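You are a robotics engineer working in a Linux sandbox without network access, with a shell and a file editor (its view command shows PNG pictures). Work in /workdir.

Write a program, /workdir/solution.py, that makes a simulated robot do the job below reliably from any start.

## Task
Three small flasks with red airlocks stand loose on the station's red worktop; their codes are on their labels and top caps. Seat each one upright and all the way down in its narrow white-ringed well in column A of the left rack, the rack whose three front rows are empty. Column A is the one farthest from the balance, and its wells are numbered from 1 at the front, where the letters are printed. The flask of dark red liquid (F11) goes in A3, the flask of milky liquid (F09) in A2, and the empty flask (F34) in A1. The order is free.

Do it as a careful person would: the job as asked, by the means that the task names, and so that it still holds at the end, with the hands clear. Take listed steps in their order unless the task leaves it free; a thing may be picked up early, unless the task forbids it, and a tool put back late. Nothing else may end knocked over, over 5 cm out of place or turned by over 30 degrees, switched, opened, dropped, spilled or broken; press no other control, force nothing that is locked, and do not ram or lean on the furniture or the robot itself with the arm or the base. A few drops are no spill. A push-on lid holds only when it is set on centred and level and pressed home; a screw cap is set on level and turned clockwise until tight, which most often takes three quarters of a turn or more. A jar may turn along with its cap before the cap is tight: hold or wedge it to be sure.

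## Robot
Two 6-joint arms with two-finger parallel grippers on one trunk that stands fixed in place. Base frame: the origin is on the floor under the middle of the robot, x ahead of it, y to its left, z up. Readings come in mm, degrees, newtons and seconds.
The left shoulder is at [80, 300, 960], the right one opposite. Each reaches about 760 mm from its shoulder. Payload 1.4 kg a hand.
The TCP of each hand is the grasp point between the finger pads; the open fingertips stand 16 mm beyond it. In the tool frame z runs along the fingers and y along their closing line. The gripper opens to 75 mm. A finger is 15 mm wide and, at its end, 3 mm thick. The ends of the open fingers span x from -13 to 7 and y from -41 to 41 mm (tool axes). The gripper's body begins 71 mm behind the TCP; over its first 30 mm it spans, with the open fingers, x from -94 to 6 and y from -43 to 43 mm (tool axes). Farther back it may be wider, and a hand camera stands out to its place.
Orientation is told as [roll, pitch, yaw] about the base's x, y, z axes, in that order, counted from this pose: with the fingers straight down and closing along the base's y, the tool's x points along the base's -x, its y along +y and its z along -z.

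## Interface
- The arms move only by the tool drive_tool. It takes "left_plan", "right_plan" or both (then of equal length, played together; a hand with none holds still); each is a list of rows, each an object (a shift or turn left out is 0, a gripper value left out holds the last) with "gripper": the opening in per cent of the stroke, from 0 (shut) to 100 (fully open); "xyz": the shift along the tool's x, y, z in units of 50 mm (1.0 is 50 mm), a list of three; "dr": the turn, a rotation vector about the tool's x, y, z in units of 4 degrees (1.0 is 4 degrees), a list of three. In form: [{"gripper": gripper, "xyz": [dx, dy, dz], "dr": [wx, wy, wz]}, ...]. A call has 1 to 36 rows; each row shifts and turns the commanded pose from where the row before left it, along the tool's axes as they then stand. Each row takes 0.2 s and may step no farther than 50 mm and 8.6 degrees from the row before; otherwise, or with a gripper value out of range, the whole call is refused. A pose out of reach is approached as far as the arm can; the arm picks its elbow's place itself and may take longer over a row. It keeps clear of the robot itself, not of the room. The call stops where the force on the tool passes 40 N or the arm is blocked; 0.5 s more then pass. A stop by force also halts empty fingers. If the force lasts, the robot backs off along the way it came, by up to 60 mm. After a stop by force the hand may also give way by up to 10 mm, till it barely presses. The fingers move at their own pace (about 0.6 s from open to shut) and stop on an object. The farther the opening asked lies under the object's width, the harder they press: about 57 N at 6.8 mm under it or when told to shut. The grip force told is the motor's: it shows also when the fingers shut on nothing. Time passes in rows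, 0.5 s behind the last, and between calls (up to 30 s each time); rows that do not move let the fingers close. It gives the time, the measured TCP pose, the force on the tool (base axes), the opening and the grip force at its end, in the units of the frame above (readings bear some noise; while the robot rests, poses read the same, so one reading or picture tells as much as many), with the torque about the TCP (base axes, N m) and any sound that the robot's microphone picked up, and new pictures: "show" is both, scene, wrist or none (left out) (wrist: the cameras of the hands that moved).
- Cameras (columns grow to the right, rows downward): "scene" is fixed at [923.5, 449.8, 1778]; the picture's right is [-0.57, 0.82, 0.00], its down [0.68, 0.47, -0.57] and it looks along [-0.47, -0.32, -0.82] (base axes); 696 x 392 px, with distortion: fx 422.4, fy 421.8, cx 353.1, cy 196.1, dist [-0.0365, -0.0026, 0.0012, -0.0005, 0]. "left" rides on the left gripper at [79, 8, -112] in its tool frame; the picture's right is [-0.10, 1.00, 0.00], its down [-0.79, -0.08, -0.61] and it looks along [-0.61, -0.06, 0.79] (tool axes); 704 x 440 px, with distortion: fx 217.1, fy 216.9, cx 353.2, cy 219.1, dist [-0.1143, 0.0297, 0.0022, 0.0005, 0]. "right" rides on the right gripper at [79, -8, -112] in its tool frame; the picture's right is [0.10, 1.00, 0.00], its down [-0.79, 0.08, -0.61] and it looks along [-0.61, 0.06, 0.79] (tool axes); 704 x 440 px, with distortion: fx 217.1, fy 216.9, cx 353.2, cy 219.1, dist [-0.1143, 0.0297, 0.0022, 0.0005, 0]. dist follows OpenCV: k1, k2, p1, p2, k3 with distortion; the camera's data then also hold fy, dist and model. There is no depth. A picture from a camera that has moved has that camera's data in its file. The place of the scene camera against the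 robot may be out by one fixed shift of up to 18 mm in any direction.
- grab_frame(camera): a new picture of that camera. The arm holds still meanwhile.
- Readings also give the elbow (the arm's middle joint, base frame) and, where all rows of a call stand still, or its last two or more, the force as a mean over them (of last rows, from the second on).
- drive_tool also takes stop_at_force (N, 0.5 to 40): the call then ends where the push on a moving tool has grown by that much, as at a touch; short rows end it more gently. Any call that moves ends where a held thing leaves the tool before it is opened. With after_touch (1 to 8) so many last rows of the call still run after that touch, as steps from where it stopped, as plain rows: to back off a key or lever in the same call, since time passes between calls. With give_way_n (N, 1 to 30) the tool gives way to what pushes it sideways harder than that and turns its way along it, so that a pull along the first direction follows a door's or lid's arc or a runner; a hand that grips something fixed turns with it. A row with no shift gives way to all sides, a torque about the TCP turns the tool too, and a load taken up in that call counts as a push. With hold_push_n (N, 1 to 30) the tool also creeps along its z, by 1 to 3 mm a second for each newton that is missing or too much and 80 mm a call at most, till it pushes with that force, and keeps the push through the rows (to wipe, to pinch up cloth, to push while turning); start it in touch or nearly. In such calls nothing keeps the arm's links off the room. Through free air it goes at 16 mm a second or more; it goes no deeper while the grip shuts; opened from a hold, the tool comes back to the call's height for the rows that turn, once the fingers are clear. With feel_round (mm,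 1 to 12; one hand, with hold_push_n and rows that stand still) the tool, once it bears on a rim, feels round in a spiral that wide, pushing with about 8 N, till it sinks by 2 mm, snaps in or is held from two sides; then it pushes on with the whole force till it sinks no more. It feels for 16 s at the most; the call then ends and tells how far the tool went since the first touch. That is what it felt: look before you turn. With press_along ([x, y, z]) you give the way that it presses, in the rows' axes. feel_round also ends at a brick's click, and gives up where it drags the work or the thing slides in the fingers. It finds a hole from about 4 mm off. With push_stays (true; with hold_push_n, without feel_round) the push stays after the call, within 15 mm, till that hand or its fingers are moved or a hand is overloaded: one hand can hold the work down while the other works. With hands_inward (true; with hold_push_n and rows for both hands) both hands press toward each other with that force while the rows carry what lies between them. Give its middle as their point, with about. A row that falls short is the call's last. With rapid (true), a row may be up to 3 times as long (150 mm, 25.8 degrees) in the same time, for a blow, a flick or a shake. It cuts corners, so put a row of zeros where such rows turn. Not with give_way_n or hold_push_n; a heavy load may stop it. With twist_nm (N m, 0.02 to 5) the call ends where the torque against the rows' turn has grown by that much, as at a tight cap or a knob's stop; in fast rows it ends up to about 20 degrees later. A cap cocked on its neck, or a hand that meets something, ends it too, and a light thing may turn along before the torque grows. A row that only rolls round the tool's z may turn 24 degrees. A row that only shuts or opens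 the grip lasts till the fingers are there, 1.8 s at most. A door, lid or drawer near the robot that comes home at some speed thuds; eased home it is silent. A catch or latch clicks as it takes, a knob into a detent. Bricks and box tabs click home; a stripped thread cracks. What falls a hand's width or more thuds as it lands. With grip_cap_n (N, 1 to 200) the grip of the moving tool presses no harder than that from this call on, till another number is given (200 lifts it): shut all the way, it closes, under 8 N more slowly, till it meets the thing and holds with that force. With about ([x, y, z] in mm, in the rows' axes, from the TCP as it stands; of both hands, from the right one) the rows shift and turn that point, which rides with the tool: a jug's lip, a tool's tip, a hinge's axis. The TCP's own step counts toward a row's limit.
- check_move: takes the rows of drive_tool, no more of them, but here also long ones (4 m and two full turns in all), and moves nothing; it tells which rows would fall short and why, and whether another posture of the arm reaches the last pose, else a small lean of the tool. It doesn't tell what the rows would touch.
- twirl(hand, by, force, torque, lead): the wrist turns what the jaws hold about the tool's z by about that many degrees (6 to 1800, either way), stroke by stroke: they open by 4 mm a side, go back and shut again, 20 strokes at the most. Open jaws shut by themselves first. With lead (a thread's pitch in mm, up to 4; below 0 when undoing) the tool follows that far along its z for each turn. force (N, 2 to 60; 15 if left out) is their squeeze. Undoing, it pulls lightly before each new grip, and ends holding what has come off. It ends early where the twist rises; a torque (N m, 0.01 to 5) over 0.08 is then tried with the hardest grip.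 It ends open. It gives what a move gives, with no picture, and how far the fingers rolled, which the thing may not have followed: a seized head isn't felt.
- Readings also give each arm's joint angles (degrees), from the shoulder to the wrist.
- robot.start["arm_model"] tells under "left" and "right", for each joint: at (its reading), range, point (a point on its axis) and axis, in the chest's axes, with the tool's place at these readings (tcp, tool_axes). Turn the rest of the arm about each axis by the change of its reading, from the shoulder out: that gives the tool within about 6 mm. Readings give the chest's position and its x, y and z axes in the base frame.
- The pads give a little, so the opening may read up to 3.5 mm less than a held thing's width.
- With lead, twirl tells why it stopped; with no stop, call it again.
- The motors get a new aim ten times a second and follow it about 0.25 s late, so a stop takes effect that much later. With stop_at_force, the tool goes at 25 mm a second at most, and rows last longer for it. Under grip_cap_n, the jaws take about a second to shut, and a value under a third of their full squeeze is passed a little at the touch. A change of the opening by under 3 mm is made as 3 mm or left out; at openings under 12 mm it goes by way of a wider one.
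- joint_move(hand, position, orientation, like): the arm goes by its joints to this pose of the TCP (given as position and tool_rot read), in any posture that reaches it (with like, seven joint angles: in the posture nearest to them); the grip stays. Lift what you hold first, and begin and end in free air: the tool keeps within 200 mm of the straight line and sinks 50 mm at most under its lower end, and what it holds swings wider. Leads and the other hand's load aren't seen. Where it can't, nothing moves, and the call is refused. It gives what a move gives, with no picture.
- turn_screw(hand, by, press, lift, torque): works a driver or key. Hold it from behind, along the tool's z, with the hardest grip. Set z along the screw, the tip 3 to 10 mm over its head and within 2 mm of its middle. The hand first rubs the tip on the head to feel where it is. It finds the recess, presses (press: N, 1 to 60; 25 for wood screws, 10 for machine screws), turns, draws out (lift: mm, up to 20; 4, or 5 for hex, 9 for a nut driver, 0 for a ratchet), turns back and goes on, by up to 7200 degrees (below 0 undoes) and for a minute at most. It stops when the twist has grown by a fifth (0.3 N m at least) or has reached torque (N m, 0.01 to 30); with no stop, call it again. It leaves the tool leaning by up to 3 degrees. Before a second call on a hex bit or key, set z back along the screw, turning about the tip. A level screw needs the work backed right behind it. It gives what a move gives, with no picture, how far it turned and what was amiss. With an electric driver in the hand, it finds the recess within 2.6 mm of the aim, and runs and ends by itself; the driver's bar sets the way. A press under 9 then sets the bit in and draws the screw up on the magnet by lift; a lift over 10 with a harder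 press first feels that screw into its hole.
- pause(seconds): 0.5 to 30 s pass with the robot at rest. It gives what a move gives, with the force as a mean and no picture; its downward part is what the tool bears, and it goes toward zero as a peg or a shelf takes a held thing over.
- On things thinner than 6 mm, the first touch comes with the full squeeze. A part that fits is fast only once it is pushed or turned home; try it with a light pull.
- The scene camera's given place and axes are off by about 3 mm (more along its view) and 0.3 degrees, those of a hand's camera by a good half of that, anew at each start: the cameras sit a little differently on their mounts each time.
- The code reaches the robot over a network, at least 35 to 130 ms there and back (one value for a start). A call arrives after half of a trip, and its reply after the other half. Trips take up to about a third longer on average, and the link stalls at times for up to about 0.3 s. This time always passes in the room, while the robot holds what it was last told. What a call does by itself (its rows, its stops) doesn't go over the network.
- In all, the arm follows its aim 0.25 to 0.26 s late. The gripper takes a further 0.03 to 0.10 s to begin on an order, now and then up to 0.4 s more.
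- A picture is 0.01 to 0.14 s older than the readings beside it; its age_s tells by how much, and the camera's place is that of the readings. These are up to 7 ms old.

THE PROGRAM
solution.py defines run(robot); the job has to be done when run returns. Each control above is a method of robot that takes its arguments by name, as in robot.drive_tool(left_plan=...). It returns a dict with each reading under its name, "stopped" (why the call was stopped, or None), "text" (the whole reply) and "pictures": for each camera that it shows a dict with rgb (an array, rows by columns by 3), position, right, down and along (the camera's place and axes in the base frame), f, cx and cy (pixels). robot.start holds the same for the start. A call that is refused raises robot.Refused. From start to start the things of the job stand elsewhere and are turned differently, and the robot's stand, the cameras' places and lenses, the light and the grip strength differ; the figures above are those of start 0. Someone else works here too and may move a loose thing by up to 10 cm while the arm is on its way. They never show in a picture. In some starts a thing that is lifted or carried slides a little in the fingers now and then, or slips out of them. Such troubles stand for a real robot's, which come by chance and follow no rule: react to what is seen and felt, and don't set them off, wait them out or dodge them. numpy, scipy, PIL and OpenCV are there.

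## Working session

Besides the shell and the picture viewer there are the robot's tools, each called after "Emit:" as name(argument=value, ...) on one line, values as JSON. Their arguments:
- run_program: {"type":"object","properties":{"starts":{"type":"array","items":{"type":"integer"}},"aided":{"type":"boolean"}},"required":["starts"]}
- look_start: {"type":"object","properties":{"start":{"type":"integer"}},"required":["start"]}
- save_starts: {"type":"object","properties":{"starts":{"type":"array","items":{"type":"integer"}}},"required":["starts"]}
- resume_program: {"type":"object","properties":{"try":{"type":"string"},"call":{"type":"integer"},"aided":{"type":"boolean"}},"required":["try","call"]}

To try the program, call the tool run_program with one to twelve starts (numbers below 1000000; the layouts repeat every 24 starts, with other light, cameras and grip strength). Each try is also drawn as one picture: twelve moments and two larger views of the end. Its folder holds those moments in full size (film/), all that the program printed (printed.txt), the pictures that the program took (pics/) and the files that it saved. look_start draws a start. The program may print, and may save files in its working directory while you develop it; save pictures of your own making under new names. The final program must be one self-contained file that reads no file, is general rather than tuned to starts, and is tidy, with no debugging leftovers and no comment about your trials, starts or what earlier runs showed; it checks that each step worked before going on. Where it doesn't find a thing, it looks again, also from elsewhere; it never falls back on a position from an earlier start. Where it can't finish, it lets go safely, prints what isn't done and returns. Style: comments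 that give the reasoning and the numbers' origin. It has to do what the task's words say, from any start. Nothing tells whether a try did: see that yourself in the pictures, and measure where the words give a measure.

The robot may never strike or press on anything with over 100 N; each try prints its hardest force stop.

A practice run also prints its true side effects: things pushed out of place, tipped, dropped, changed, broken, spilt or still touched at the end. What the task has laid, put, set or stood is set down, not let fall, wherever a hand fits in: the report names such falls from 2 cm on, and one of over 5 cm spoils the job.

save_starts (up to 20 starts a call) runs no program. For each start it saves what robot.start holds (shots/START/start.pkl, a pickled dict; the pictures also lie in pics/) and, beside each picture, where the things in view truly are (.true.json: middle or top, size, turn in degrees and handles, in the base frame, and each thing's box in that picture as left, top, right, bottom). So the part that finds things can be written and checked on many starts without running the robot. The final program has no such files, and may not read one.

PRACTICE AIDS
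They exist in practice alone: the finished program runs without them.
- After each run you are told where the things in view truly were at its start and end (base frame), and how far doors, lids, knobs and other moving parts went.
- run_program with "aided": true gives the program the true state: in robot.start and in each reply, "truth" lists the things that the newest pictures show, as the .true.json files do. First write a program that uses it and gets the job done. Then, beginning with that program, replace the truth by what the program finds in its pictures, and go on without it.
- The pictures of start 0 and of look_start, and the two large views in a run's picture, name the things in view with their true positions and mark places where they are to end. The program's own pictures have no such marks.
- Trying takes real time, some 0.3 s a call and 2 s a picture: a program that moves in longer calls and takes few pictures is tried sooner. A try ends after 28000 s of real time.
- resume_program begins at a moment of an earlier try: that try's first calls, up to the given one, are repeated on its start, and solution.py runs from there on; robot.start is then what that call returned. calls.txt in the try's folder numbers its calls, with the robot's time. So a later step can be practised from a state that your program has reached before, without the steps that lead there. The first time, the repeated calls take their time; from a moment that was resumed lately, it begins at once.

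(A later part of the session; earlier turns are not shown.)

```bash
cd /workdir/dev; cat parts/5_arm.py parts/6_job.py
```

```text
# -------------------------------------------------------------------------------------- driving

class Arm:
    """Drives one arm to true poses.

    Each joint acts like a spring with friction: it gives way under a load and comes to rest short
    of its command.  Both are allowed for in the command, and a running trim takes up the rest.
    """
    COMPLIANCE = np.array([0.72, 0.72, 0.72, 5.7, 5.7, 5.7])   # degrees per N m, from the sag
    SLACK = np.array([0.2, 0.4, 0.45, 0.35, 0.25, 0.2])         # a bit under the friction's lag

    def __init__(self, robot, side):
        self.robot, self.side, self.reply = robot, side, robot.start
        self.calibration = Calibration(rigid(ARM_ORIGIN[side]))
        self.aim = self.joints
        self.command = forward(self.aim)
        self.trim, self.way = np.zeros(6), np.zeros(6)
        self.load = 0.0         # the weight that the hand bears, in newtons

    @property
    def read_pose(self):
        turn = Rotation.from_euler("xyz", self.reply[self.side + "_tool_rot"], degrees=True)
        return rigid(self.reply[self.side + "_position"], turn.as_matrix()) @ spin(Y, 180.0)

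    @property
    def joints(self):
        """Worked out from the pose, which is read more finely than the joints are."""
        return inverse(np.linalg.inv(rigid(ARM_ORIGIN[self.side])) @ self.read_pose)

    @property
    def pose(self):
        return self.calibration.pose(self.joints, self.load)

    @property
    def aimed_pose(self):
        return self.calibration.pose(self.aim, self.load)

    @property
    def stance(self):
        return stance_of(self.aimed_pose)

    @property
    def width(self):
        return self.reply[self.side + "_width"]

    def post(self, reach, swing, height, pitch, turn=0):
        """A stance given from the arm's first axis, with the hand turned from straight out."""
        place = reach * level(swing) + (height - ARM_ORIGIN[self.side][2]) * Z
        return stance_of(self.calibration.frame @ hand_pose([*place, swing + turn, pitch]))

    def send(self, rows, show="none"):
        self.reply = self.robot.drive_tool(**{self.side + "_plan": rows}, show=show)
        if self.reply["stopped"]:
            self.aim = self.joints      # the command stays about where the hand has stopped
            self.command = forward(self.aim + self.trim - self.load * self.COMPLIANCE * levers(self.aim))
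            raise Trouble(f"the {self.side} arm stopped: {self.reply['stopped']}")

    def drive(self, aims, load=None):
        """Go through these joint angles, one to a row, while the load changes evenly to this one."""
        loads = np.linspace(self.load, self.load if load is None else load, len(aims) + 1)[1:]
        rows, last = [], self.joints
        for self.aim, self.load in zip(aims, loads):
            self.way = np.where(np.abs(self.aim - last) > 0.06, np.sign(self.aim - last), self.way)
            command = forward(self.aim + self.trim + self.SLACK * self.way
                              - self.load * self.COMPLIANCE * levers(self.aim))
            step = between(self.command, command)
            pieces = int(max(np.linalg.norm(step[:3]) / 48, np.linalg.norm(step[3:]) / 8)) + 1
            for piece in range(pieces):     # a row may go 50 mm and turn 8.6 degrees
                row = between(self.command, command) / (pieces - piece)
                rows.append({"xyz": (row[:3] / 50).tolist(), "dr": (row[3:] / 4).tolist()})
                self.command = self.command @ twist(row)
            last = self.aim
        for first in range(0, len(rows), 36):
            self.send(rows[first:first + 36])

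    def correct(self):
        """Learn from how far the joints rest from their aims; only for a hand in free air."""
        self.trim = np.clip(self.trim + 0.6 * (self.aim - self.joints), -3, 3)

    def move(self, *stances, step=28.0):
        """Go through these stances in straight lines, about `step` mm a row, easing in and out."""
        corners = np.array([self.stance, *stances])
        lengths = np.linalg.norm(np.diff(corners, axis=0) * [1, 1, 1, 5, 5], axis=1) + 1e-6
        marks = np.r_[0, np.cumsum(lengths)] / lengths.sum()
        times = np.linspace(0, 1, int(lengths.sum() / step) + 3)[1:]
        times -= 0.6 * np.sin(2 * np.pi * times) / (2 * np.pi)
        path = np.stack([np.interp(times, marks, column) for column in corners.T], 1)
        self.drive(self.calibration.joints(hand_pose(path), self.load))

    def miss(self, point=(0, 0, 0)):
        """How far a point of the tool lies from where it is meant to be."""
        return (self.pose - self.aimed_pose)[:3] @ np.r_[point, 1]

    def settle(self, within, point=(0, 0, 0)):
        for _ in range(6):
            if np.linalg.norm(self.miss(point)) < within:
                break
            self.correct()
            self.drive([self.aim])

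    def grip(self, opening):
        self.send([{"gripper": 100 * opening / OPEN}, {"xyz": [0, 0, 0]}])

    def picture(self):
        self.send([{"xyz": [0, 0, 0]}], show="wrist")
        return View(self.reply["pictures"][self.side], self.read_pose)

    def look(self):
        """A picture with its true pose; where it shows the rack, it adds to the calibration."""
        view = self.picture()
        view.tool = self.pose
        sighting = sight_rack(view, self.calibration.doubt(self.joints, self.load))
        if sighting:
            self.calibration.learn(self.joints, self.load, *sighting[:2])
        view.tool = self.pose
        return view

    def calibrate(self, posts):
        """Find the rack from one of these posts and take up its frame."""
        for post in posts:
            self.move(self.post(*post))
            sighting = find_rack(self.picture())
            if sighting:
                true, read = sighting[0], self.read_pose
                turn = spin(Z, stance_of(true)[3] - stance_of(read)[3])
                shift = rigid((true - turn @ read)[:3, 3] * [1, 1, 0])
                self.calibration = Calibration(shift @ turn @ rigid(ARM_ORIGIN[self.side]))
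                self.calibration.learn(self.joints, 0.0, *sighting[:2])
                return
        raise Trouble(f"the {self.side} hand does not find the rack")


# -------------------------------------------------------------------------------------- the job

# Posts, as Arm.post takes them, high enough to pass over any flask.
PARK = (260, 0, 1200, 48)
RACK_POSTS = {"left": [PARK, (400, 0, 1200, 40), (300, 20, 1200, 45, -15), (400, -20, 1200, 40, 20)],
              "right": [(490, 38, 1210, 30), (520, 25, 1190, 26), (440, 45, 1220, 33, -10)]}
SURVEY_POSTS = [(260, 0, 1200, 48), (170, -30, 1180, 48), (480, -3, 1195, 30, -45),
                (420, -35, 1200, 38), (440, -45, 1195, 32, 45), (200, -55, 1190, 48, 10)]

# What body_colour gives for each flask, and how much that varies with the light.
COLOURS = {"F11": (-0.55, 0.35), "F09": (0.52, 0.75), "F34": (0.5, 0.49)}
COLOUR_SPREAD = np.array([0.2, 0.06])
WEIGHTS = {"F11": 3.0, "F09": 3.0, "F34": 1.7}      # newtons, from the arm's sag


def seat(code):
    return well(ROWS[code]) + WELL_FLOOR_Z * Z


class Job:
    def __init__(self, robot):
        self.left, self.right = Arm(robot, "left"), Arm(robot, "right")
        self.loose = {}         # the feet of the flasks on the worktop, by code
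        self.seated = {}        # and of those in their wells
        self.in_hand = None     # the pose of the held flask in the tool's frame

    def feet(self, but=None):
        return [foot for code, foot in {**self.loose, **self.seated}.items() if code != but]

    def start(self):
        """Raise both hands, which start beside the worktop, over the flasks; find the rack."""
        for arm in (self.right, self.left):
            arm.move(shifted(arm.stance, 110 * Z))
            outward = arm.stance[:2] - ARM_ORIGIN[arm.side][:2]
            arm.move(arm.post(PARK[0], np.degrees(np.arctan2(outward[1], outward[0])), *PARK[2:]))
        self.left.calibrate(RACK_POSTS["left"])

    def travel(self, arm, goal, but=None):
        held = self.in_hand is not None
        balls = np.r_[hand_balls(SHUT), flask_balls(self.in_hand)] if held else hand_balls(OPEN)
        arm.correct()
        arm.move(*plan_route(arm, arm.stance, goal, balls, self.feet(but), keep_pitch=held))

    def survey(self):
        """Find and name the flasks that are still loose, looking from more posts until it is sure."""
        codes = [code for code in ROWS if code not in self.seated]
        views = []
        for post in SURVEY_POSTS:
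            self.travel(self.left, self.left.post(*post))
            views.append(self.left.look())
            if len(views) < 3:
                continue
            found = spot_flasks(views, grid(*WORKTOP, 4, TABLE_Z), len(codes))
            if any((matches ** 2).sum() < 0.18 for _, matches in found):    # clutter gives 0.12
                continue
            feet = [foot for foot, _ in found]
            colours = [body_colour(views, foot, [other for other in feet if other is not foot]
                                   + list(self.seated.values())) for foot in feet]
            ranking = sorted((sum(np.linalg.norm((colour - COLOURS[code]) / COLOUR_SPREAD)
                                  for code, colour in zip(names, colours) if colour is not None), names)
                             for names in itertools.permutations(codes))
            if len(ranking) == 1 or ranking[1][0] - ranking[0][0] > 2.5:
                self.loose = dict(zip(ranking[0][1], feet))
                return
        raise Trouble("not all loose flasks are seen")

    def plan(self):
        """The cheapest order for the left arm, as a list of (code, move)."""
        moves, plans = {}, []
        for order in itertools.permutations(self.loose):
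            plan = []
            for index, code in enumerate(order):
                key = code, frozenset(order[:index])
                if key not in moves:
                    others = ([seat(done) for done in order[:index]] + list(self.seated.values())
                              + [self.loose[later] for later in order[index + 1:]])
                    moves[key] = plan_move(self.left, self.loose[code], seat(code), others)
                plan.append((code, moves[key]))
            plans.append(plan)
        return min(plans, key=lambda plan: sum(move.cost for _, move in plan))

    def take(self, arm, code, grasp):
        """Come down on a flask's collar, looking three times on the way, and lift the flask."""
        heading = spin(Z, grasp[3])

        def stance(share):
            return shifted(np.r_[self.loose[code] + GRIP_HEIGHT * Z, grasp[3:]], share * HOVER)

        self.travel(arm, stance(1))
        for share, spread, parts in ((0.5, 8, (CAP, COLLAR)), (0, 3, (CAP, COLLAR)), (0, 2, (COLLAR,))):
            view, foot = arm.look(), self.loose[code]
            if spread > 5:
                (foot, match), = spot_flasks([view], grid(foot[:2] - 20, foot[:2] + 20, 2, TABLE_Z), 1)
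            pose, fits = measure_flask(view, rigid(foot), [spread, spread, 2, 0, 0, 0], parts)
            if fits < 0.35 or np.linalg.norm(pose[:3, 3] - self.loose[code]) > 2.5 * spread:
                raise Trouble(f"{code} is not where it was")
            self.loose[code] = pose[:3, 3]
            arm.correct()
            arm.move(stance(share), step=15)
            arm.settle(1.5)
        arm.grip(0)
        if abs(arm.width - SHUT) > 3:
            raise Trouble(f"the fingers are not on the collar of {code}")
        self.in_hand = np.linalg.inv(arm.pose) @ rigid(self.loose[code]) @ heading
        arm.look()
        arm.drive([arm.aim] * 4, load=WEIGHTS[code])
        arm.move(shifted(arm.stance, LIFT * Z), step=10)
        arm.look()

    def holding(self, foot, heading):
        """The stance that holds the flask upright with its foot here."""
        return stance_of(rigid(foot) @ spin(Z, heading) @ np.linalg.inv(self.in_hand))

    def lower(self, arm, spot, heading, heights):
        """Lower the foot over this spot, step by step; tells whether it met nothing."""
        foot, trim = self.in_hand[:3, 3], arm.trim
        for height in heights:
            arm.correct()
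            arm.move(self.holding(np.r_[spot[:2], height], heading))
            if arm.miss(foot)[2] > 5:
                arm.trim = trim
                return False
        return True

    def insert(self, arm, code, move):
        above = np.r_[move.goal[:2], PLATE_Z + CARRY_GAP]
        self.travel(arm, self.holding(above, move.heading), but=code)
        arm.settle(2, self.in_hand[:3, 3])
        arm.look()
        for ahead in (-1, -5, 3, -9, 7):
            spot = above + ahead * level(move.heading)
            arm.move(self.holding(spot, move.heading), step=10)
            arm.settle(2, self.in_hand[:3, 3])
            if self.lower(arm, spot, move.heading, PLATE_Z + np.r_[18, 12, 6, 0, -6, -12, -20]):
                break
        else:
            raise Trouble(f"{code} does not go into its well")
        arm.move(self.holding(move.goal, move.heading), step=8)
        arm.drive([arm.aim] * 4, load=0.0)
        arm.look()

    def release(self, arm, move):
        arm.grip(AJAR)
        self.in_hand = None
        arm.move(shifted(arm.stance, move.retreat), step=12)
        arm.grip(OPEN)

    def run(self):
        self.start()
        while len(self.seated) < len(ROWS):
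            self.survey()
            code, move = self.plan()[0]
            if move.cost >= IMPOSSIBLE:
                raise Trouble(f"{code} is out of reach")
            self.take(self.left, code, move.grasp)
            self.insert(self.left, code, move)
            self.release(self.left, move)
            self.seated[code] = move.goal
            del self.loose[code]
            self.left.look()
        self.travel(self.left, self.left.post(*PARK))


def run(robot):
    try:
        Job(robot).run()
    except Trouble as trouble:
        print(trouble)
```

```bash
cd /workdir/dev; cat parts/2_vision.py parts/3_flasks.py
```

```text
# --------------------------------------------------------------------------------------- vision

class View:
    """A hand camera's picture.  `tool` is the best estimate of the hand's pose at that moment."""

    def __init__(self, picture, read_pose):
        axes = np.array([picture["right"], picture["down"], picture["along"]]).T
        camera = rigid(picture["position"], Rotation.from_matrix(axes).as_matrix())
        self.mount = np.linalg.inv(read_pose) @ camera
        self.tool = read_pose
        self.focal = np.array([picture["f"], picture["fy"]])
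        self.centre = np.array([picture["cx"], picture["cy"]])
        self.lens = np.array(picture["dist"])
        self.rgb = cv2.GaussianBlur(np.asarray(picture["rgb"], np.float32), (0, 0), 0.6)
        self.red, self.green, blue = cv2.split(self.rgb)
        # About 0.55 on caps and collars, 0.3 on the orange-red worktop and 0 on anything grey,
        # whether the light is warm or cold.
        self.crimson = (self.red - 2 * self.green + blue) / (self.rgb.sum(2) + 8)

    @property
    def eye(self):
        return (self.tool @ self.mount)[:3, 3]

    def project(self, points, tool=None):
        """Pixels of these points, and which of them lie in the picture."""
        camera = (self.tool if tool is None else tool) @ self.mount
        local = carry(np.linalg.inv(camera), points)
        depth = np.maximum(local[..., 2], 1.0)
        x, y = local[..., 0] / depth, local[..., 1] / depth
        square = np.minimum(x * x + y * y, 20)
        k1, k2, p1, p2, k3 = self.lens
        gain = 1 + square * (k1 + square * (k2 + square * k3))
        pixels = np.stack([x * gain + 2 * p1 * x * y + p2 * (square + 2 * x * x),
                           y * gain + 2 * p2 * x * y + p1 * (square + 2 * y * y)], -1)
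        pixels = pixels * self.focal + self.centre
        inside = ((pixels > 2) & (pixels < np.array(self.red.shape[::-1]) - 3)).all(-1)
        return pixels, inside & (depth > 1)

    def rays(self, pixels):
        """Lines of sight through these pixels, in the camera's axes."""
        ideal = cv2.undistortPointsIter(((pixels - self.centre) / self.focal)[:, None], np.eye(3),
                                        self.lens, None, None, (cv2.TERM_CRITERIA_COUNT, 30, 0))
        return np.c_[ideal[:, 0], np.ones(len(pixels))]

    def snap(self, image, points, along, darker, reach):
        """Look for model edges in the picture, up to `reach` pixels from where they are expected.

        Each edge point has a direction `along` the edge and one toward its `darker` side.  Gives
        the pixels found, the edges' normals, which were found and which lie in the picture.
        """
        pixels, inside = self.project(points)
        tangent = unit(self.project(points + along)[0] - pixels)
        normal = tangent[:, ::-1] * [-1, 1]
        normal *= np.sign(((self.project(points + darker)[0] - pixels) * normal).sum(1))[:, None]
        steps = np.arange(-reach - 1, reach + 1.1, 0.5)
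        line = pixels[:, None] + steps[:, None] * normal[:, None]
        profile = sum(sample(image, line + side * tangent[:, None]) for side in (-1, 0, 1)) / 3
        drop, steps = profile[:, :-4] - profile[:, 4:], steps[2:-2]
        best = np.argmax((drop * np.exp(-0.8 * (steps / reach) ** 2))[:, 1:-1], 1) + 1
        before, peak, after = (drop[np.arange(len(best)), best + k] for k in (-1, 0, 1))
        offset = steps[best] + 0.25 * (before - after) / np.minimum(before - 2 * peak + after, -1e-6)
        offset -= 0.3                               # the bright side bleeds over an edge by this much
        found = inside & (peak >= before) & (peak >= after) & (peak > 5)    # 5: over the grain
        return pixels + offset[:, None] * normal, normal, found, inside


def sample(image, pixels):
    """The image's values at these pixels, interpolated."""
    flat = pixels.reshape(-1, 2).astype(np.float32)
    grid = np.resize(flat, (len(flat) // 1024 + 1, 1024, 2))    # remap wants a picture's shape
    values = cv2.remap(image, grid, None, cv2.INTER_LINEAR, borderMode=cv2.BORDER_REPLICATE)
    return values.reshape((-1,) + image.shape[2:])[:len(flat)].reshape(pixels.shape[:-1] + image.shape[2:])


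def fit_edges(misses, start, spread, reach):
    """Robust least squares on edge distances in pixels, with a prior of this spread around 0."""
    return least_squares(lambda x: np.r_[misses(x), x / spread], start, loss="cauchy",
                         f_scale=max(0.4, reach / 5), x_scale=spread, max_nfev=12)


# The rack's empty front rows.  Each ring shows four edges, given as (radius, height): its outer
# edge on the far and on the near side, its inner edge on the near side, and the lower end of its
# sleeve on the far side.
FRONT_WELLS = [(row, column) for row in range(3) for column in range(5)]
WHITE_RING = np.array([[43.6, 948.8], [43.7, 948.3], [32.9, 949.2], [31.9, 942.4]])
BEIGE_RING = np.array([[43.5, 949.2], [43.2, 947.1], [41.6, 949.8], [40.5, 930.4]])


def ring_edges(eye):
    """The ring edges that can be seen from here: points, tangents and ways to the darker side."""
    outward = level(np.arange(0, 360, 9.0))
    centres = np.array([well(*place) for place in FRONT_WELLS])
    edges = []
    for centre, (_, column) in zip(centres, FRONT_WELLS):
        ring = BEIGE_RING if column else WHITE_RING
        for kind, (radius, height) in enumerate(ring):
            points = centre + radius * outward + height * Z
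            sight = points - eye
            shown = ((sight * outward).sum(1) > 0) == (kind in (0, 3))
            if kind < 2:        # where two rings nearly touch, no red shows between them
                gaps = np.linalg.norm((points[:, None] - centres)[..., :2], axis=2)
                shown &= (gaps < 50).sum(1) == 1
            else:               # the line of sight has to pass both ends of the sleeve
                other_radius, other_height = ring[5 - kind]
                passes = points + sight * ((other_height - height) * 1.2 / sight[:, 2:])
                shown &= np.linalg.norm((passes - centre)[:, :2], axis=1) < other_radius
            edges.append(np.stack([points, np.cross(Z, outward),
                                   outward if kind < 2 else -outward])[:, shown])
    return np.concatenate(edges, 1)


def rack_match(view, tools):
    """For each of these hand poses, how well the picture shows bright rings around dark holes."""
    outward = level(np.arange(0, 360, 60.0) + 15)
    rings = [well(*place) + (42 if place[1] else 38) * outward + (PLATE_Z - 2) * Z for place in FRONT_WELLS]
    holes = [well(*place) + 12 * outward[::2] + (PLATE_Z - 12) * Z for place in FRONT_WELLS]
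    ring_pixels, inside = view.project(np.concatenate(rings), tools)
    bright = sample(np.sqrt(cv2.GaussianBlur(view.green, (0, 0), 1.2)), ring_pixels)
    dark = sample(np.sqrt(view.red), view.project(np.concatenate(holes), tools)[0])
    shape = (len(tools), len(FRONT_WELLS), -1)
    contrast = bright.reshape(shape).mean(2) - dark.reshape(shape).mean(2)
    # The white rings count double: they tell column A from the others.
    weights = np.array([1 if column else 2 for _, column in FRONT_WELLS])
    return (np.maximum(contrast, 0) * inside.reshape(shape).all(2)) @ weights


def sight_rack(view, doubt):
    """Measure the hand's pose from the rings, starting at view.tool with this covariance.

    Gives the pose, its covariance and the number of edge points that fit, or None.
    """
    expected = view.tool
    centre, spread = np.zeros(6), doubt
    for count in (1500, 400, 400):                  # random search that narrows on its best
        tries = RANDOM.multivariate_normal(centre, spread, count)
        tries[0] = centre
        best = tries[np.argsort(-rack_match(view, expected @ twist(tries)))[:12]]
        centre, spread = best[0], np.cov(best.T) * 0.7 + spread * 0.03
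    change, result = centre, None
    for reach in (4, 3, 2, 2, 2):
        view.tool = expected @ twist(change)
        points, along, darker = ring_edges(view.eye)
        pixels, normals, found, inside = view.snap(view.green, points, along, darker, reach)
        if found.sum() < 80:
            break

        def misses(x):
            return ((view.project(points, expected @ twist(x))[0] - pixels) * normals).sum(1)[found]

        fit = fit_edges(misses, change, np.array([30, 30, 30, 8, 8, 8]), reach)
        change, fitting = fit.x, (np.abs(fit.fun[:-6]) < 0.7).sum()
        # Neighbouring edge points err alike, so each is trusted to a pixel only.
        result = expected @ twist(change), np.linalg.inv(fit.jac.T @ fit.jac), fitting
        if fitting < max(80, 0.33 * inside.sum()):  # a wrong pose fits a quarter by chance
            result = None
    view.tool = expected
    return result


def find_rack(view):
    """Measure the hand's pose with no idea of where the rack stands; gives what sight_rack gives.

    Dark spots with bright surroundings are tried in pairs as wells of column A, under all tilts
    by which the hand may be misread.
    """
    around = cv2.morphologyEx(view.red, cv2.MORPH_CLOSE, np.ones((31, 31)))
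    count, labels, stats, spots = cv2.connectedComponentsWithStats(np.uint8(view.red < 0.4 * around))
    rim = cv2.dilate(view.green, np.ones((11, 11)))
    whiteness = [np.median(rim[labels == k]) * (k > 0 and 25 < stats[k, 4] < 5000) for k in range(count)]
    rays = view.rays(spots[np.argsort(whiteness)[::-1][:14]])
    read_pose, tools = view.tool, []
    for tilt in itertools.product(np.arange(-8.0, 8.5), repeat=2):
        tool = rigid(read_pose[:3, 3]) @ twist([0, 0, 0, *tilt, 0]) @ rigid(axes=read_pose[:3, :3])
        camera = tool @ view.mount
        ways = rays @ camera[:3, :3].T
        ways = ways[ways[:, 2] < -0.1]
        holes = camera[:3, 3] + ways * (PLATE_Z - 7 - camera[2, 3]) / ways[:, 2:]
        for near, far in itertools.permutations(holes, 2):
            heading = np.degrees(np.arctan2(far[1] - near[1], far[0] - near[0]))
            for first, last in itertools.combinations(range(3), 2):
                if abs(np.linalg.norm(far - near) / (last - first) - ROW_PITCH) < 6 and abs(heading) < 100:
                    tools.append(rigid(well(first)) @ spin(Z, -heading) @ rigid(-near * [1, 1, 0]) @ tool)
    results = []
    if tools:
        for index in np.argsort(-rack_match(view, np.array(tools)))[:4]:
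            view.tool = tools[index]
            results.append(sight_rack(view, np.diag([5, 5, 5, 1, 1, 1.0]) ** 2))
    view.tool = read_pose
    return max(filter(None, results), key=lambda result: result[2], default=None)


def facing(view, feet, spots):
    """Pixels of spots (toward the camera, to the side, up) on flasks with their feet here."""
    toward = unit((view.eye - feet) * [1, 1, 0])[:, None]
    spots = np.asarray(spots, float)
    return view.project(feet[:, None] + spots[:, :1] * toward + spots[:, 1:2] * np.cross(Z, toward)
                        + spots[:, 2:] * Z)


def flask_match(view, feet, crimson):
    """From 0 to about 0.5: a crimson cap and collar with grey glass between, and less red beside."""
    def mean(*spots):
        pixels, inside = facing(view, feet, spots)
        return np.where(inside.all(1), sample(crimson, pixels).mean(1), np.nan)

    cap = mean((13, -8, 221), (16, 0, 217), (16, 0, 225), (13, 8, 221))
    collar = mean((17, -14, 153), (22, 0, 145), (22, 0, 161), (17, 14, 153))
    glass = mean((13, -5, 190), (14, 0, 180), (14, 0, 198), (13, 5, 190))
    beside = mean((0, -24, 221), (0, 24, 221), (-16, 0, 244), (0, -30, 153), (0, 30, 153))
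    return np.nan_to_num(np.maximum(np.minimum(cap, collar) - 0.7 * np.maximum(glass, 0) - 0.7 * beside, 0))


def spot_flasks(views, feet, count):
    """The best `count` of these possible places of a flask, as (foot, match in each view).

    A flask that is found uses up its pixels, so that lines of sight which cross elsewhere find
    nothing more.
    """
    maps = [view.crimson.copy() for view in views]
    found = []
    for _ in range(count):
        matches = np.array([flask_match(view, feet, image) for view, image in zip(views, maps)])
        best = np.argmax((matches ** 2).sum(0))
        found.append((feet[best], matches[:, best]))
        for view, image in zip(views, maps):
            for radius, *heights in (CAP, COLLAR):
                rim = feet[best] + (radius + 1) * level(np.arange(0, 360, 30.0))
                pixels, inside = view.project(np.concatenate([rim + h * Z for h in heights]))
                if inside.any():
                    cv2.fillConvexPoly(image, cv2.convexHull(np.int32(pixels.round())), 0.2)
        feet = feet[np.linalg.norm(feet - feet[best], axis=1) > 2 * BODY[0]]
    return found


def grid(low, high, step, height):
    xs, ys = (np.arange(a, b + 0.1, step) for a, b in zip(low, high))
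    return np.array([(x, y, height) for x in xs for y in ys])


def drum_edges(eye, radius, bottom, top):
    """Outline of an upright drum on the z axis, seen from `eye`; given as ring_edges gives it."""
    bearing = np.degrees(np.arctan2(eye[1], eye[0]))
    graze = np.degrees(np.arccos(radius / np.hypot(*eye[:2])))
    edges = [[radius * side + height * Z, Z, -side]
             for side in level(bearing + np.array([-graze, graze]))
             for height in np.linspace(bottom + 4, top - 4, 8)]
    for height, inward in ((bottom, Z), (top, -Z)):
        near = (eye[2] - height) * inward[2] > 0    # an end that faces away shows its near rim
        edges += [[radius * side + height * Z, np.cross(Z, side), inward]
                  for side in level(bearing + (0 if near else 180) + np.linspace(-55, 55, 12))]
    return np.swapaxes(edges, 0, 1)


def measure_flask(view, pose, spread, parts, reaches=(6, 4, 2, 2)):
    """Fit the outline of these parts of a flask that is expected at this pose.

    `spread` tells how far it may be off, as six numbers about the collar's middle.  Gives the
    pose and the share of the outline in the picture that fits.
    """
    # The worktop has more green than a collar; black rubber and fingers have less red.
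    image = view.green - 0.2 * view.red
    middle = rigid(GRIP_HEIGHT * Z)
    change, share = np.zeros(6), 0.0

    def placed(x):
        return pose @ middle @ twist(x) @ np.linalg.inv(middle)

    for reach in reaches:
        now = placed(change)
        eye = carry(np.linalg.inv(now), view.eye[None])[0]
        points, along, darker = np.concatenate([drum_edges(eye, *part) for part in parts], 1)
        pixels, normals, found, inside = view.snap(image, carry(now, points), along @ now[:3, :3].T,
                                                   darker @ now[:3, :3].T, reach)
        if found.sum() < 12:
            return pose, 0.0

        def misses(x):
            return ((view.project(carry(placed(x), points))[0] - pixels) * normals).sum(1)[found]

        fit = fit_edges(misses, change, np.maximum(spread, 1e-3), reach)
        change, share = fit.x, (np.abs(fit.fun[:-6]) < 1).sum() / inside.sum()
    return placed(change), share


def body_colour(views, foot, others):
    """A flask's lower body as (its red against its collar's, green against red), or None if hidden."""
    spots = [(27, side, up) for side in (-12, -6, 0, 6, 12) for up in (16, 26, 36, 46)]
    colours = []
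    for view in views:
        sight = view.eye - (foot + 30 * Z)
        line = foot + 30 * Z + np.outer(np.linspace(0.05, 1, 40), sight)
        pixels, inside = facing(view, foot[None], spots)
        collar, collar_inside = facing(view, foot[None], [(20, side, GRIP_HEIGHT) for side in (-8, 0, 8)])
        if inside.all() and collar_inside.all() and distances(line, others).min() > 0:
            red, green, _ = np.median(sample(view.rgb, pixels[0]), 0)
            colours.append([np.log((red + 1) / np.median(sample(view.red, collar))), green / (red + 1)])
    return np.median(colours, 0) if colours else None
```

```bash
cd /workdir/dev; cat parts/4_plan.py hook.py mk.py; ls; ls ../runs
```

```text
# ------------------------------------------------------------------------------------- planning

CARRY_GAP = 25.0                # a foot's height over the plate before it goes down into a well
LIFT = 40.0                     # a flask goes straight up this far before it is carried off
HOVER = np.array([-45.0, 0, 105.0])     # from a grasp to where the fingers are over any cap
RETREATS = np.array([[-45.0, 0, 100.0], [-10.0, 0, 100.0]])     # ways out from a seated flask
OPEN, AJAR, SHUT = 75.0, 58.0, 43.0     # between the fingers: wide, letting go, on a collar
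SAFE_GAP = 8.0                  # twice what a settled, calibrated hand may be off
IMPOSSIBLE = 1000.0

Move = namedtuple("Move", "cost grasp goal heading retreat")

# Fixed things as boxes that reach down to the floor: middle (x, y), half sizes (x, y), top.
FURNITURE = np.array([
    [0, -200, 2000, 2000, TABLE_Z],
    [225, -155, 298, 325, PLATE_Z],     # the rack, with the valve and cable at its left
    [420, -150, 178, 260, 1130],        # the flasks in its back rows
    [150, -700, 260, 220, 1030]])       # the balance


def chain(first, last, count):
    return np.linspace(first, last, count, dtype=float)


def hand_balls(opening):
    """The hand as balls (x, y, z, radius) in the tool's frame, with the fingers this far apart."""
    half = opening / 2
    fingers = [chain((-3, side * (half - 3), 8, 8), (x, side * (half + 9), -58, 13), 5)
               for side in (-1, 1) for x in (-12, -62)]
    rail = [chain((x, -22, -84, 22), (x, 22, -84, 22), 3) for x in (-16, -72)]
    motor = chain((-44, 0, -110, 34), (-44, 0, -240, 42), 5)
    camera = [chain((-5, 0, -125, 9), (60, 0, -122, 9), 5), [(84, 0, -120, 24)]]
    return np.concatenate([*fingers, *rail, motor, *camera])


def flask_balls(in_hand):
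    """The body of a held flask as balls in the tool's frame; small ones make up its flat foot."""
    balls = np.r_[chain((0, 0, 29, 29), (0, 0, 95, 29), 3),
                  [(*(23 * way + 6 * Z), 6) for way in level(np.arange(0, 360, 45.0))]]
    return np.c_[carry(in_hand, balls[:, :3]), balls[:, 3]]


def distances(points, feet, widen=0.0):
    """How far each point is from the furniture, and from flasks with their feet here."""
    def beyond(aside, above):
        return (np.hypot(np.maximum(aside, 0), np.maximum(above, 0))
                + np.minimum(np.maximum(aside, above), 0))

    to_furniture, to_flasks = np.inf, np.full(points.shape[:-1], np.inf)
    for box in FURNITURE:
        aside = beyond(*np.moveaxis(np.abs(points[..., :2] - box[:2]) - box[2:4], -1, 0))
        to_furniture = np.minimum(to_furniture, beyond(aside, points[..., 2] - box[4]))
    for foot in feet:
        aside = np.linalg.norm(points[..., :2] - foot[:2], axis=-1) - widen
        for radius, _, top in (PORT, BODY, COLLAR, CAP):
            to_flasks = np.minimum(to_flasks, beyond(aside - radius, points[..., 2] - foot[2] - top - 3))
    return np.minimum(to_furniture, to_flasks)


def clearance(poses, balls, feet, widen=0.0):
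    return (distances(carry(poses, balls[:, :3]), feet, widen) - balls[:, 3]).min(-1)


def joint_margin(arm, poses):
    """Degrees left to the nearest joint limit; below 0 a pose is out of reach."""
    joints = arm.calibration.joints(poses)
    return np.minimum(joints - JOINT_LOW, JOINT_HIGH - joints).min(-1)


def shifted(stance, offset):
    """A stance moved by (ahead, 0, up) as the hand faces."""
    stance = np.array(stance, float)
    stance[..., :3] += offset[0] * level(stance[..., 3]) + offset[2] * Z
    return stance


def stance_cost(arm, stances, opening, feet):
    """The cost of passing through all of these stances (first axis): tight spots, strained joints."""
    poses = hand_pose(stances)
    gap = clearance(poses, hand_balls(opening), feet).min(0)
    margin = joint_margin(arm, poses).min(0)
    cost = (np.maximum(30 - gap, 0) / 10) ** 2 + (np.maximum(12 - margin, 0) / 8) ** 2
    return cost + IMPOSSIBLE * ((gap < SAFE_GAP) | (margin < 0))


def plan_move(arm, foot, goal, others):
    """The best way to take the flask at `foot` and stand it at `goal`, past the other flasks.

    The flask stays upright, so the hand keeps one pitch throughout; its heading is free at either
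    end.  Steep pitches show more of the rack to the camera but reach less far.  Gives the cost,
    the stance of the grasp, the heading at the goal and the way out from there.
    """
    pitches, turns = np.meshgrid(np.arange(10, 41, 5.0), np.arange(-50, 51, 5.0), indexing="ij")

    def options(place):
        outward = place - arm.calibration.origin[:3, 3]
        headings = np.degrees(np.arctan2(outward[1], outward[0])) + turns
        return np.dstack([place + GRIP_HEIGHT * Z + 0 * turns[..., None], headings, pitches])

    grasps, ends = options(foot), options(goal)
    path = [shifted(grasps, offset) for offset in (*chain(0 * HOVER, HOVER, 4), LIFT * Z)]
    take = stance_cost(arm, path, OPEN, others) + (turns / 30) ** 2
    rise = PLATE_Z + CARRY_GAP - goal[2] if goal[2] > TABLE_Z else LIFT
    lower = stance_cost(arm, [shifted(ends, up * Z) for up in chain(0, rise, 4)], SHUT, others)
    leave = [stance_cost(arm, [shifted(ends, offset) for offset in chain(0 * way, way, 5)], AJAR, others)
             for way in RETREATS]
    put = np.maximum(lower, np.min(leave, 0)) + (turns / 30) ** 2
    costs = take.min(1) + put.min(1) + ((40 - pitches[:, 0]) / 15) ** 2
    best = np.argmin(costs)
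    end = best, np.argmin(put[best])
    return Move(costs[best], grasps[best, np.argmin(take[best])], goal, ends[end][3],
                RETREATS[np.argmin([cost[end] for cost in leave])])


def plan_route(arm, start, goal, balls, feet, keep_pitch):
    """Stances that lead from start to goal, by a random search over two stances on the way."""
    def judge(vias):
        corners = np.concatenate([np.broadcast_to(start, (len(vias), 1, 5)), vias,
                                  np.broadcast_to(goal, (len(vias), 1, 5))], 1)
        poses = hand_pose(np.linspace(corners[:, :-1], corners[:, 1:], 14, axis=2))
        lengths = np.linalg.norm(np.diff(corners, axis=1) * [1, 1, 1, 3, 3], axis=2)
        gaps = clearance(poses, balls, feet)
        # A loose flask may be shifted meanwhile, so it is better to pass over than beside it.
        wary = clearance(poses, balls, [foot for foot in feet if foot[2] < TABLE_Z + 10], widen=80)
        strain = (1 + (np.maximum(45 - gaps, 0) / 8) ** 2 + np.clip(15 - wary, 0, 40) / 20
                  + (np.maximum(8 - (margins := joint_margin(arm, poses)), 0) / 4) ** 2)
        # The ends are given; the way between may be as tight as they are.
        ends = (0, 0, 0), (0, -1, -1)
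        fine = ((gaps.min((1, 2)) >= min(SAFE_GAP + 4, *(gaps[end] - 2 for end in ends)))
                & (margins.min((1, 2)) >= min(0, *(margins[end] - 1 for end in ends))))
        return (strain.mean(2) * lengths).sum(1) + 1e6 * ~fine

    best = chain(start, goal, 4)[1:3]
    spread = np.array([90, 90, 70, 20, 0 if keep_pitch else 10])
    for scale in (1, 1, 0.5, 0.25):
        vias = best + RANDOM.normal(size=(120, 2, 5)) * spread * scale * RANDOM.uniform(size=(120, 1, 1))
        vias[:2] = best, np.array([start, goal]) + [0, 0, 40, 0, 0]
        costs = judge(vias)
        best = vias[np.argmin(costs)]
    if costs.min() >= 1e6:
        raise Trouble("no free way for the hand")
    return [*best, goal]



# ======================= dev hook
import pickle, traceback, sys as _sys
np.set_printoptions(precision=1,suppress=True,linewidth=200)
_run=run; _LOG=[]; _J=[]; _OUT=open('dbg.txt','w')
def dbg(*a): print(*a,file=_OUT,flush=True)
def _where():
    f=_sys._getframe(1); out=[]
    while f:
        if isinstance(f.f_locals.get('self'),Job) and not f.f_code.co_name.startswith('_') : out.append(f'{f.f_code.co_name}')
        f=f.f_back
    return '/'.join(out[::-1][1:])
_B=[None]
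def _truth(r):
    t=r.get('truth')
    if not t: return []
    t=t['things'] if isinstance(t,dict) else t
    if _B[0] is None:
        w={e['name']:np.array(e['top']) for e in t if 'well' in e['name']}
        if 'left rack well A1' in w:
            a=w['left rack well A1']; o,h=min([((692.,238.),0.),((568.6,339.2),45.),((533.2,303.8),45.)],key=lambda c:np.linalg.norm(a[:2]-c[0]))
            _B[0]=np.linalg.inv(rigid([*o,0])@spin(Z,h))
    if _B[0] is None: return []
    P=lambda n:[(carry(_B[0],np.array([e['centre']],float))[0],e) for e in t if e['name']==n]
    out=[]
    for a,e in P('airlock'):
        fl=[x for x in P('small fermentation flask') if np.linalg.norm(x[0]-a)<125 and abs(x[1]['yaw']-e['yaw'])<8]
        if not fl: continue
        c,f=min(fl,key=lambda x:np.linalg.norm(x[0]-a)); y=np.radians(f['yaw'])
        c=c+11*(_B[0][:3,:3]@[-np.sin(y),np.cos(y),0])
        caps=[x[0] for x in P('vent cap') if np.linalg.norm(x[0]-a)<45]
        ax=unit((caps[0] if caps else a)-c); out.append((c-79.5*ax,ax,f['tilt']))
    return out
_send=Arm.send
def send(self,rows,show='none'):
    try: _send(self,rows,show)
    finally:
        J=_J[0]; r=self.reply; ih=None if J.in_hand is None else J.in_hand.copy()
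        _LOG.append(dict(tag=_where(),side=self.side,r=r,aim=self.aim.copy(),q=self.joints,trim=self.trim.copy(),way=self.way.copy(),load=self.load,ih=ih,pose=self.pose,values=self.calibration.values.copy(),origin=self.calibration.origin,n=len(rows)))
        pt=ih[:3,3] if ih is not None else np.zeros(3); h=self.stance[3]; H=spin(Z,h)[:3,:3].T
        txt=f"{len(_LOG):3d} {self.side[0]} t{r['time_s']:.0f} {_where()} n{len(rows)} at {carry(self.pose,pt[None])[0]} h{h:.0f} p{stance_of(self.pose)[4]:.1f} miss {H@self.miss(pt)} e {self.joints-self.aim} trim {self.trim} w{self.width}"
        if r.get('stopped'): txt+=' STOP '+str(r['stopped'])
        if 'sound' in r.get('text','') or 'heard' in r.get('text',''): txt+=' SOUND '+str([l for l in r['text'].split('\n') if 'sound' in l or 'heard' in l])
        dbg(txt)
        if show!='none':
            T=_truth(r); _LOG[-1]['true']=T
            if ih is not None and T:
                F=self.pose@ih; f,ax,tl=min(T,key=lambda x:np.linalg.norm(x[0]-F[:3,3]))
                dbg('      TRUE-model: foot',H@(f-F[:3,3]),'collar',H@(f+GRIP_HEIGHT*ax-F[:3,3]-GRIP_HEIGHT*F[:3,2]),'tilt',np.degrees(H@ax)[:2],'foot at',f)
            elif T: dbg('      TRUE',*[f for f,_,_ in T if f[0]<230])
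Arm.send=send
_sr=sight_rack
def sight_rack(view,doubt):
    t=view.tool.copy(); res=_sr(view,doubt)
    if not _sys._getframe(1).f_code.co_name.startswith('find'):
        dbg('      rack',None if res is None else f'n{res[2]} innov {between(t,res[0])} sd {np.sqrt(np.diag(res[1]))}')
    return res
def _wrap(name,fmt):
    g=globals()[name]
    def w(*a,**k):
        res=g(*a,**k); dbg('     ',name,fmt(res,*a,**k)); return res
    globals()[name]=w
_wrap('measure_flask',lambda r,v,p,*a,**k:f'{r[0][:3,3]} change {between(p@rigid(GRIP_HEIGHT*Z),r[0]@rigid(GRIP_HEIGHT*Z))} share {r[1]:.2f}')
_wrap('spot_flasks',lambda r,*a:[(f.round().tolist(),(100*m).round().tolist()) for f,m in r])
_wrap('body_colour',lambda r,*a:None if r is None else r.round(2).tolist())
_wrap('plan_route',lambda r,*a,**k:[x.round().tolist() for x in r])
_init=Job.__init__
def __init__(self,robot): _J.append(self); _init(self,robot)
Job.__init__=__init__
def run(robot):
    try: _run(robot)
    except Exception: traceback.print_exc(); dbg(traceback.format_exc())
    finally: pickle.dump(_LOG,open('log.pkl','wb'))
import glob,sys
src=''.join(open(f).read() for f in sorted(glob.glob('/workdir/dev/parts/*.py')))
open('/workdir/dev/sol.py','w').write(src)
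if len(sys.argv)>1:
    open('/workdir/solution.py','w').write(src+''.join(open('/workdir/dev/'+a).read() for a in sys.argv[1:] if a!='final'))
S.pkl
a.png
b.png
ba.py
ba2.pkl
ba2.py
draw.py
errs.py
errs2.pkl
errs2.py
errs3.py
fits0.pkl
g.pkl
hook.py
jq.py
jq2.py
kin.py
lay.py
m0.png
m1.png
mk.py
mont.py
parts
rack0.py
showlog.py
sol.py
t1.py
t10.py
t11.py
t2.py
t3.py
t4.py
t5.py
t6.py
t7.py
t8.py
t9.py
vis0.py
x1.py
x2.py
x3.py
x4.py
xbase.py
002_start1
004_start23
006_start0
007_start0
008_start0
009_start1
009_start12
009_start13
009_start14
009_start19
009_start2
009_start23
009_start4
009_start5
009_start6
009_start7
009_start9
010_start0
```

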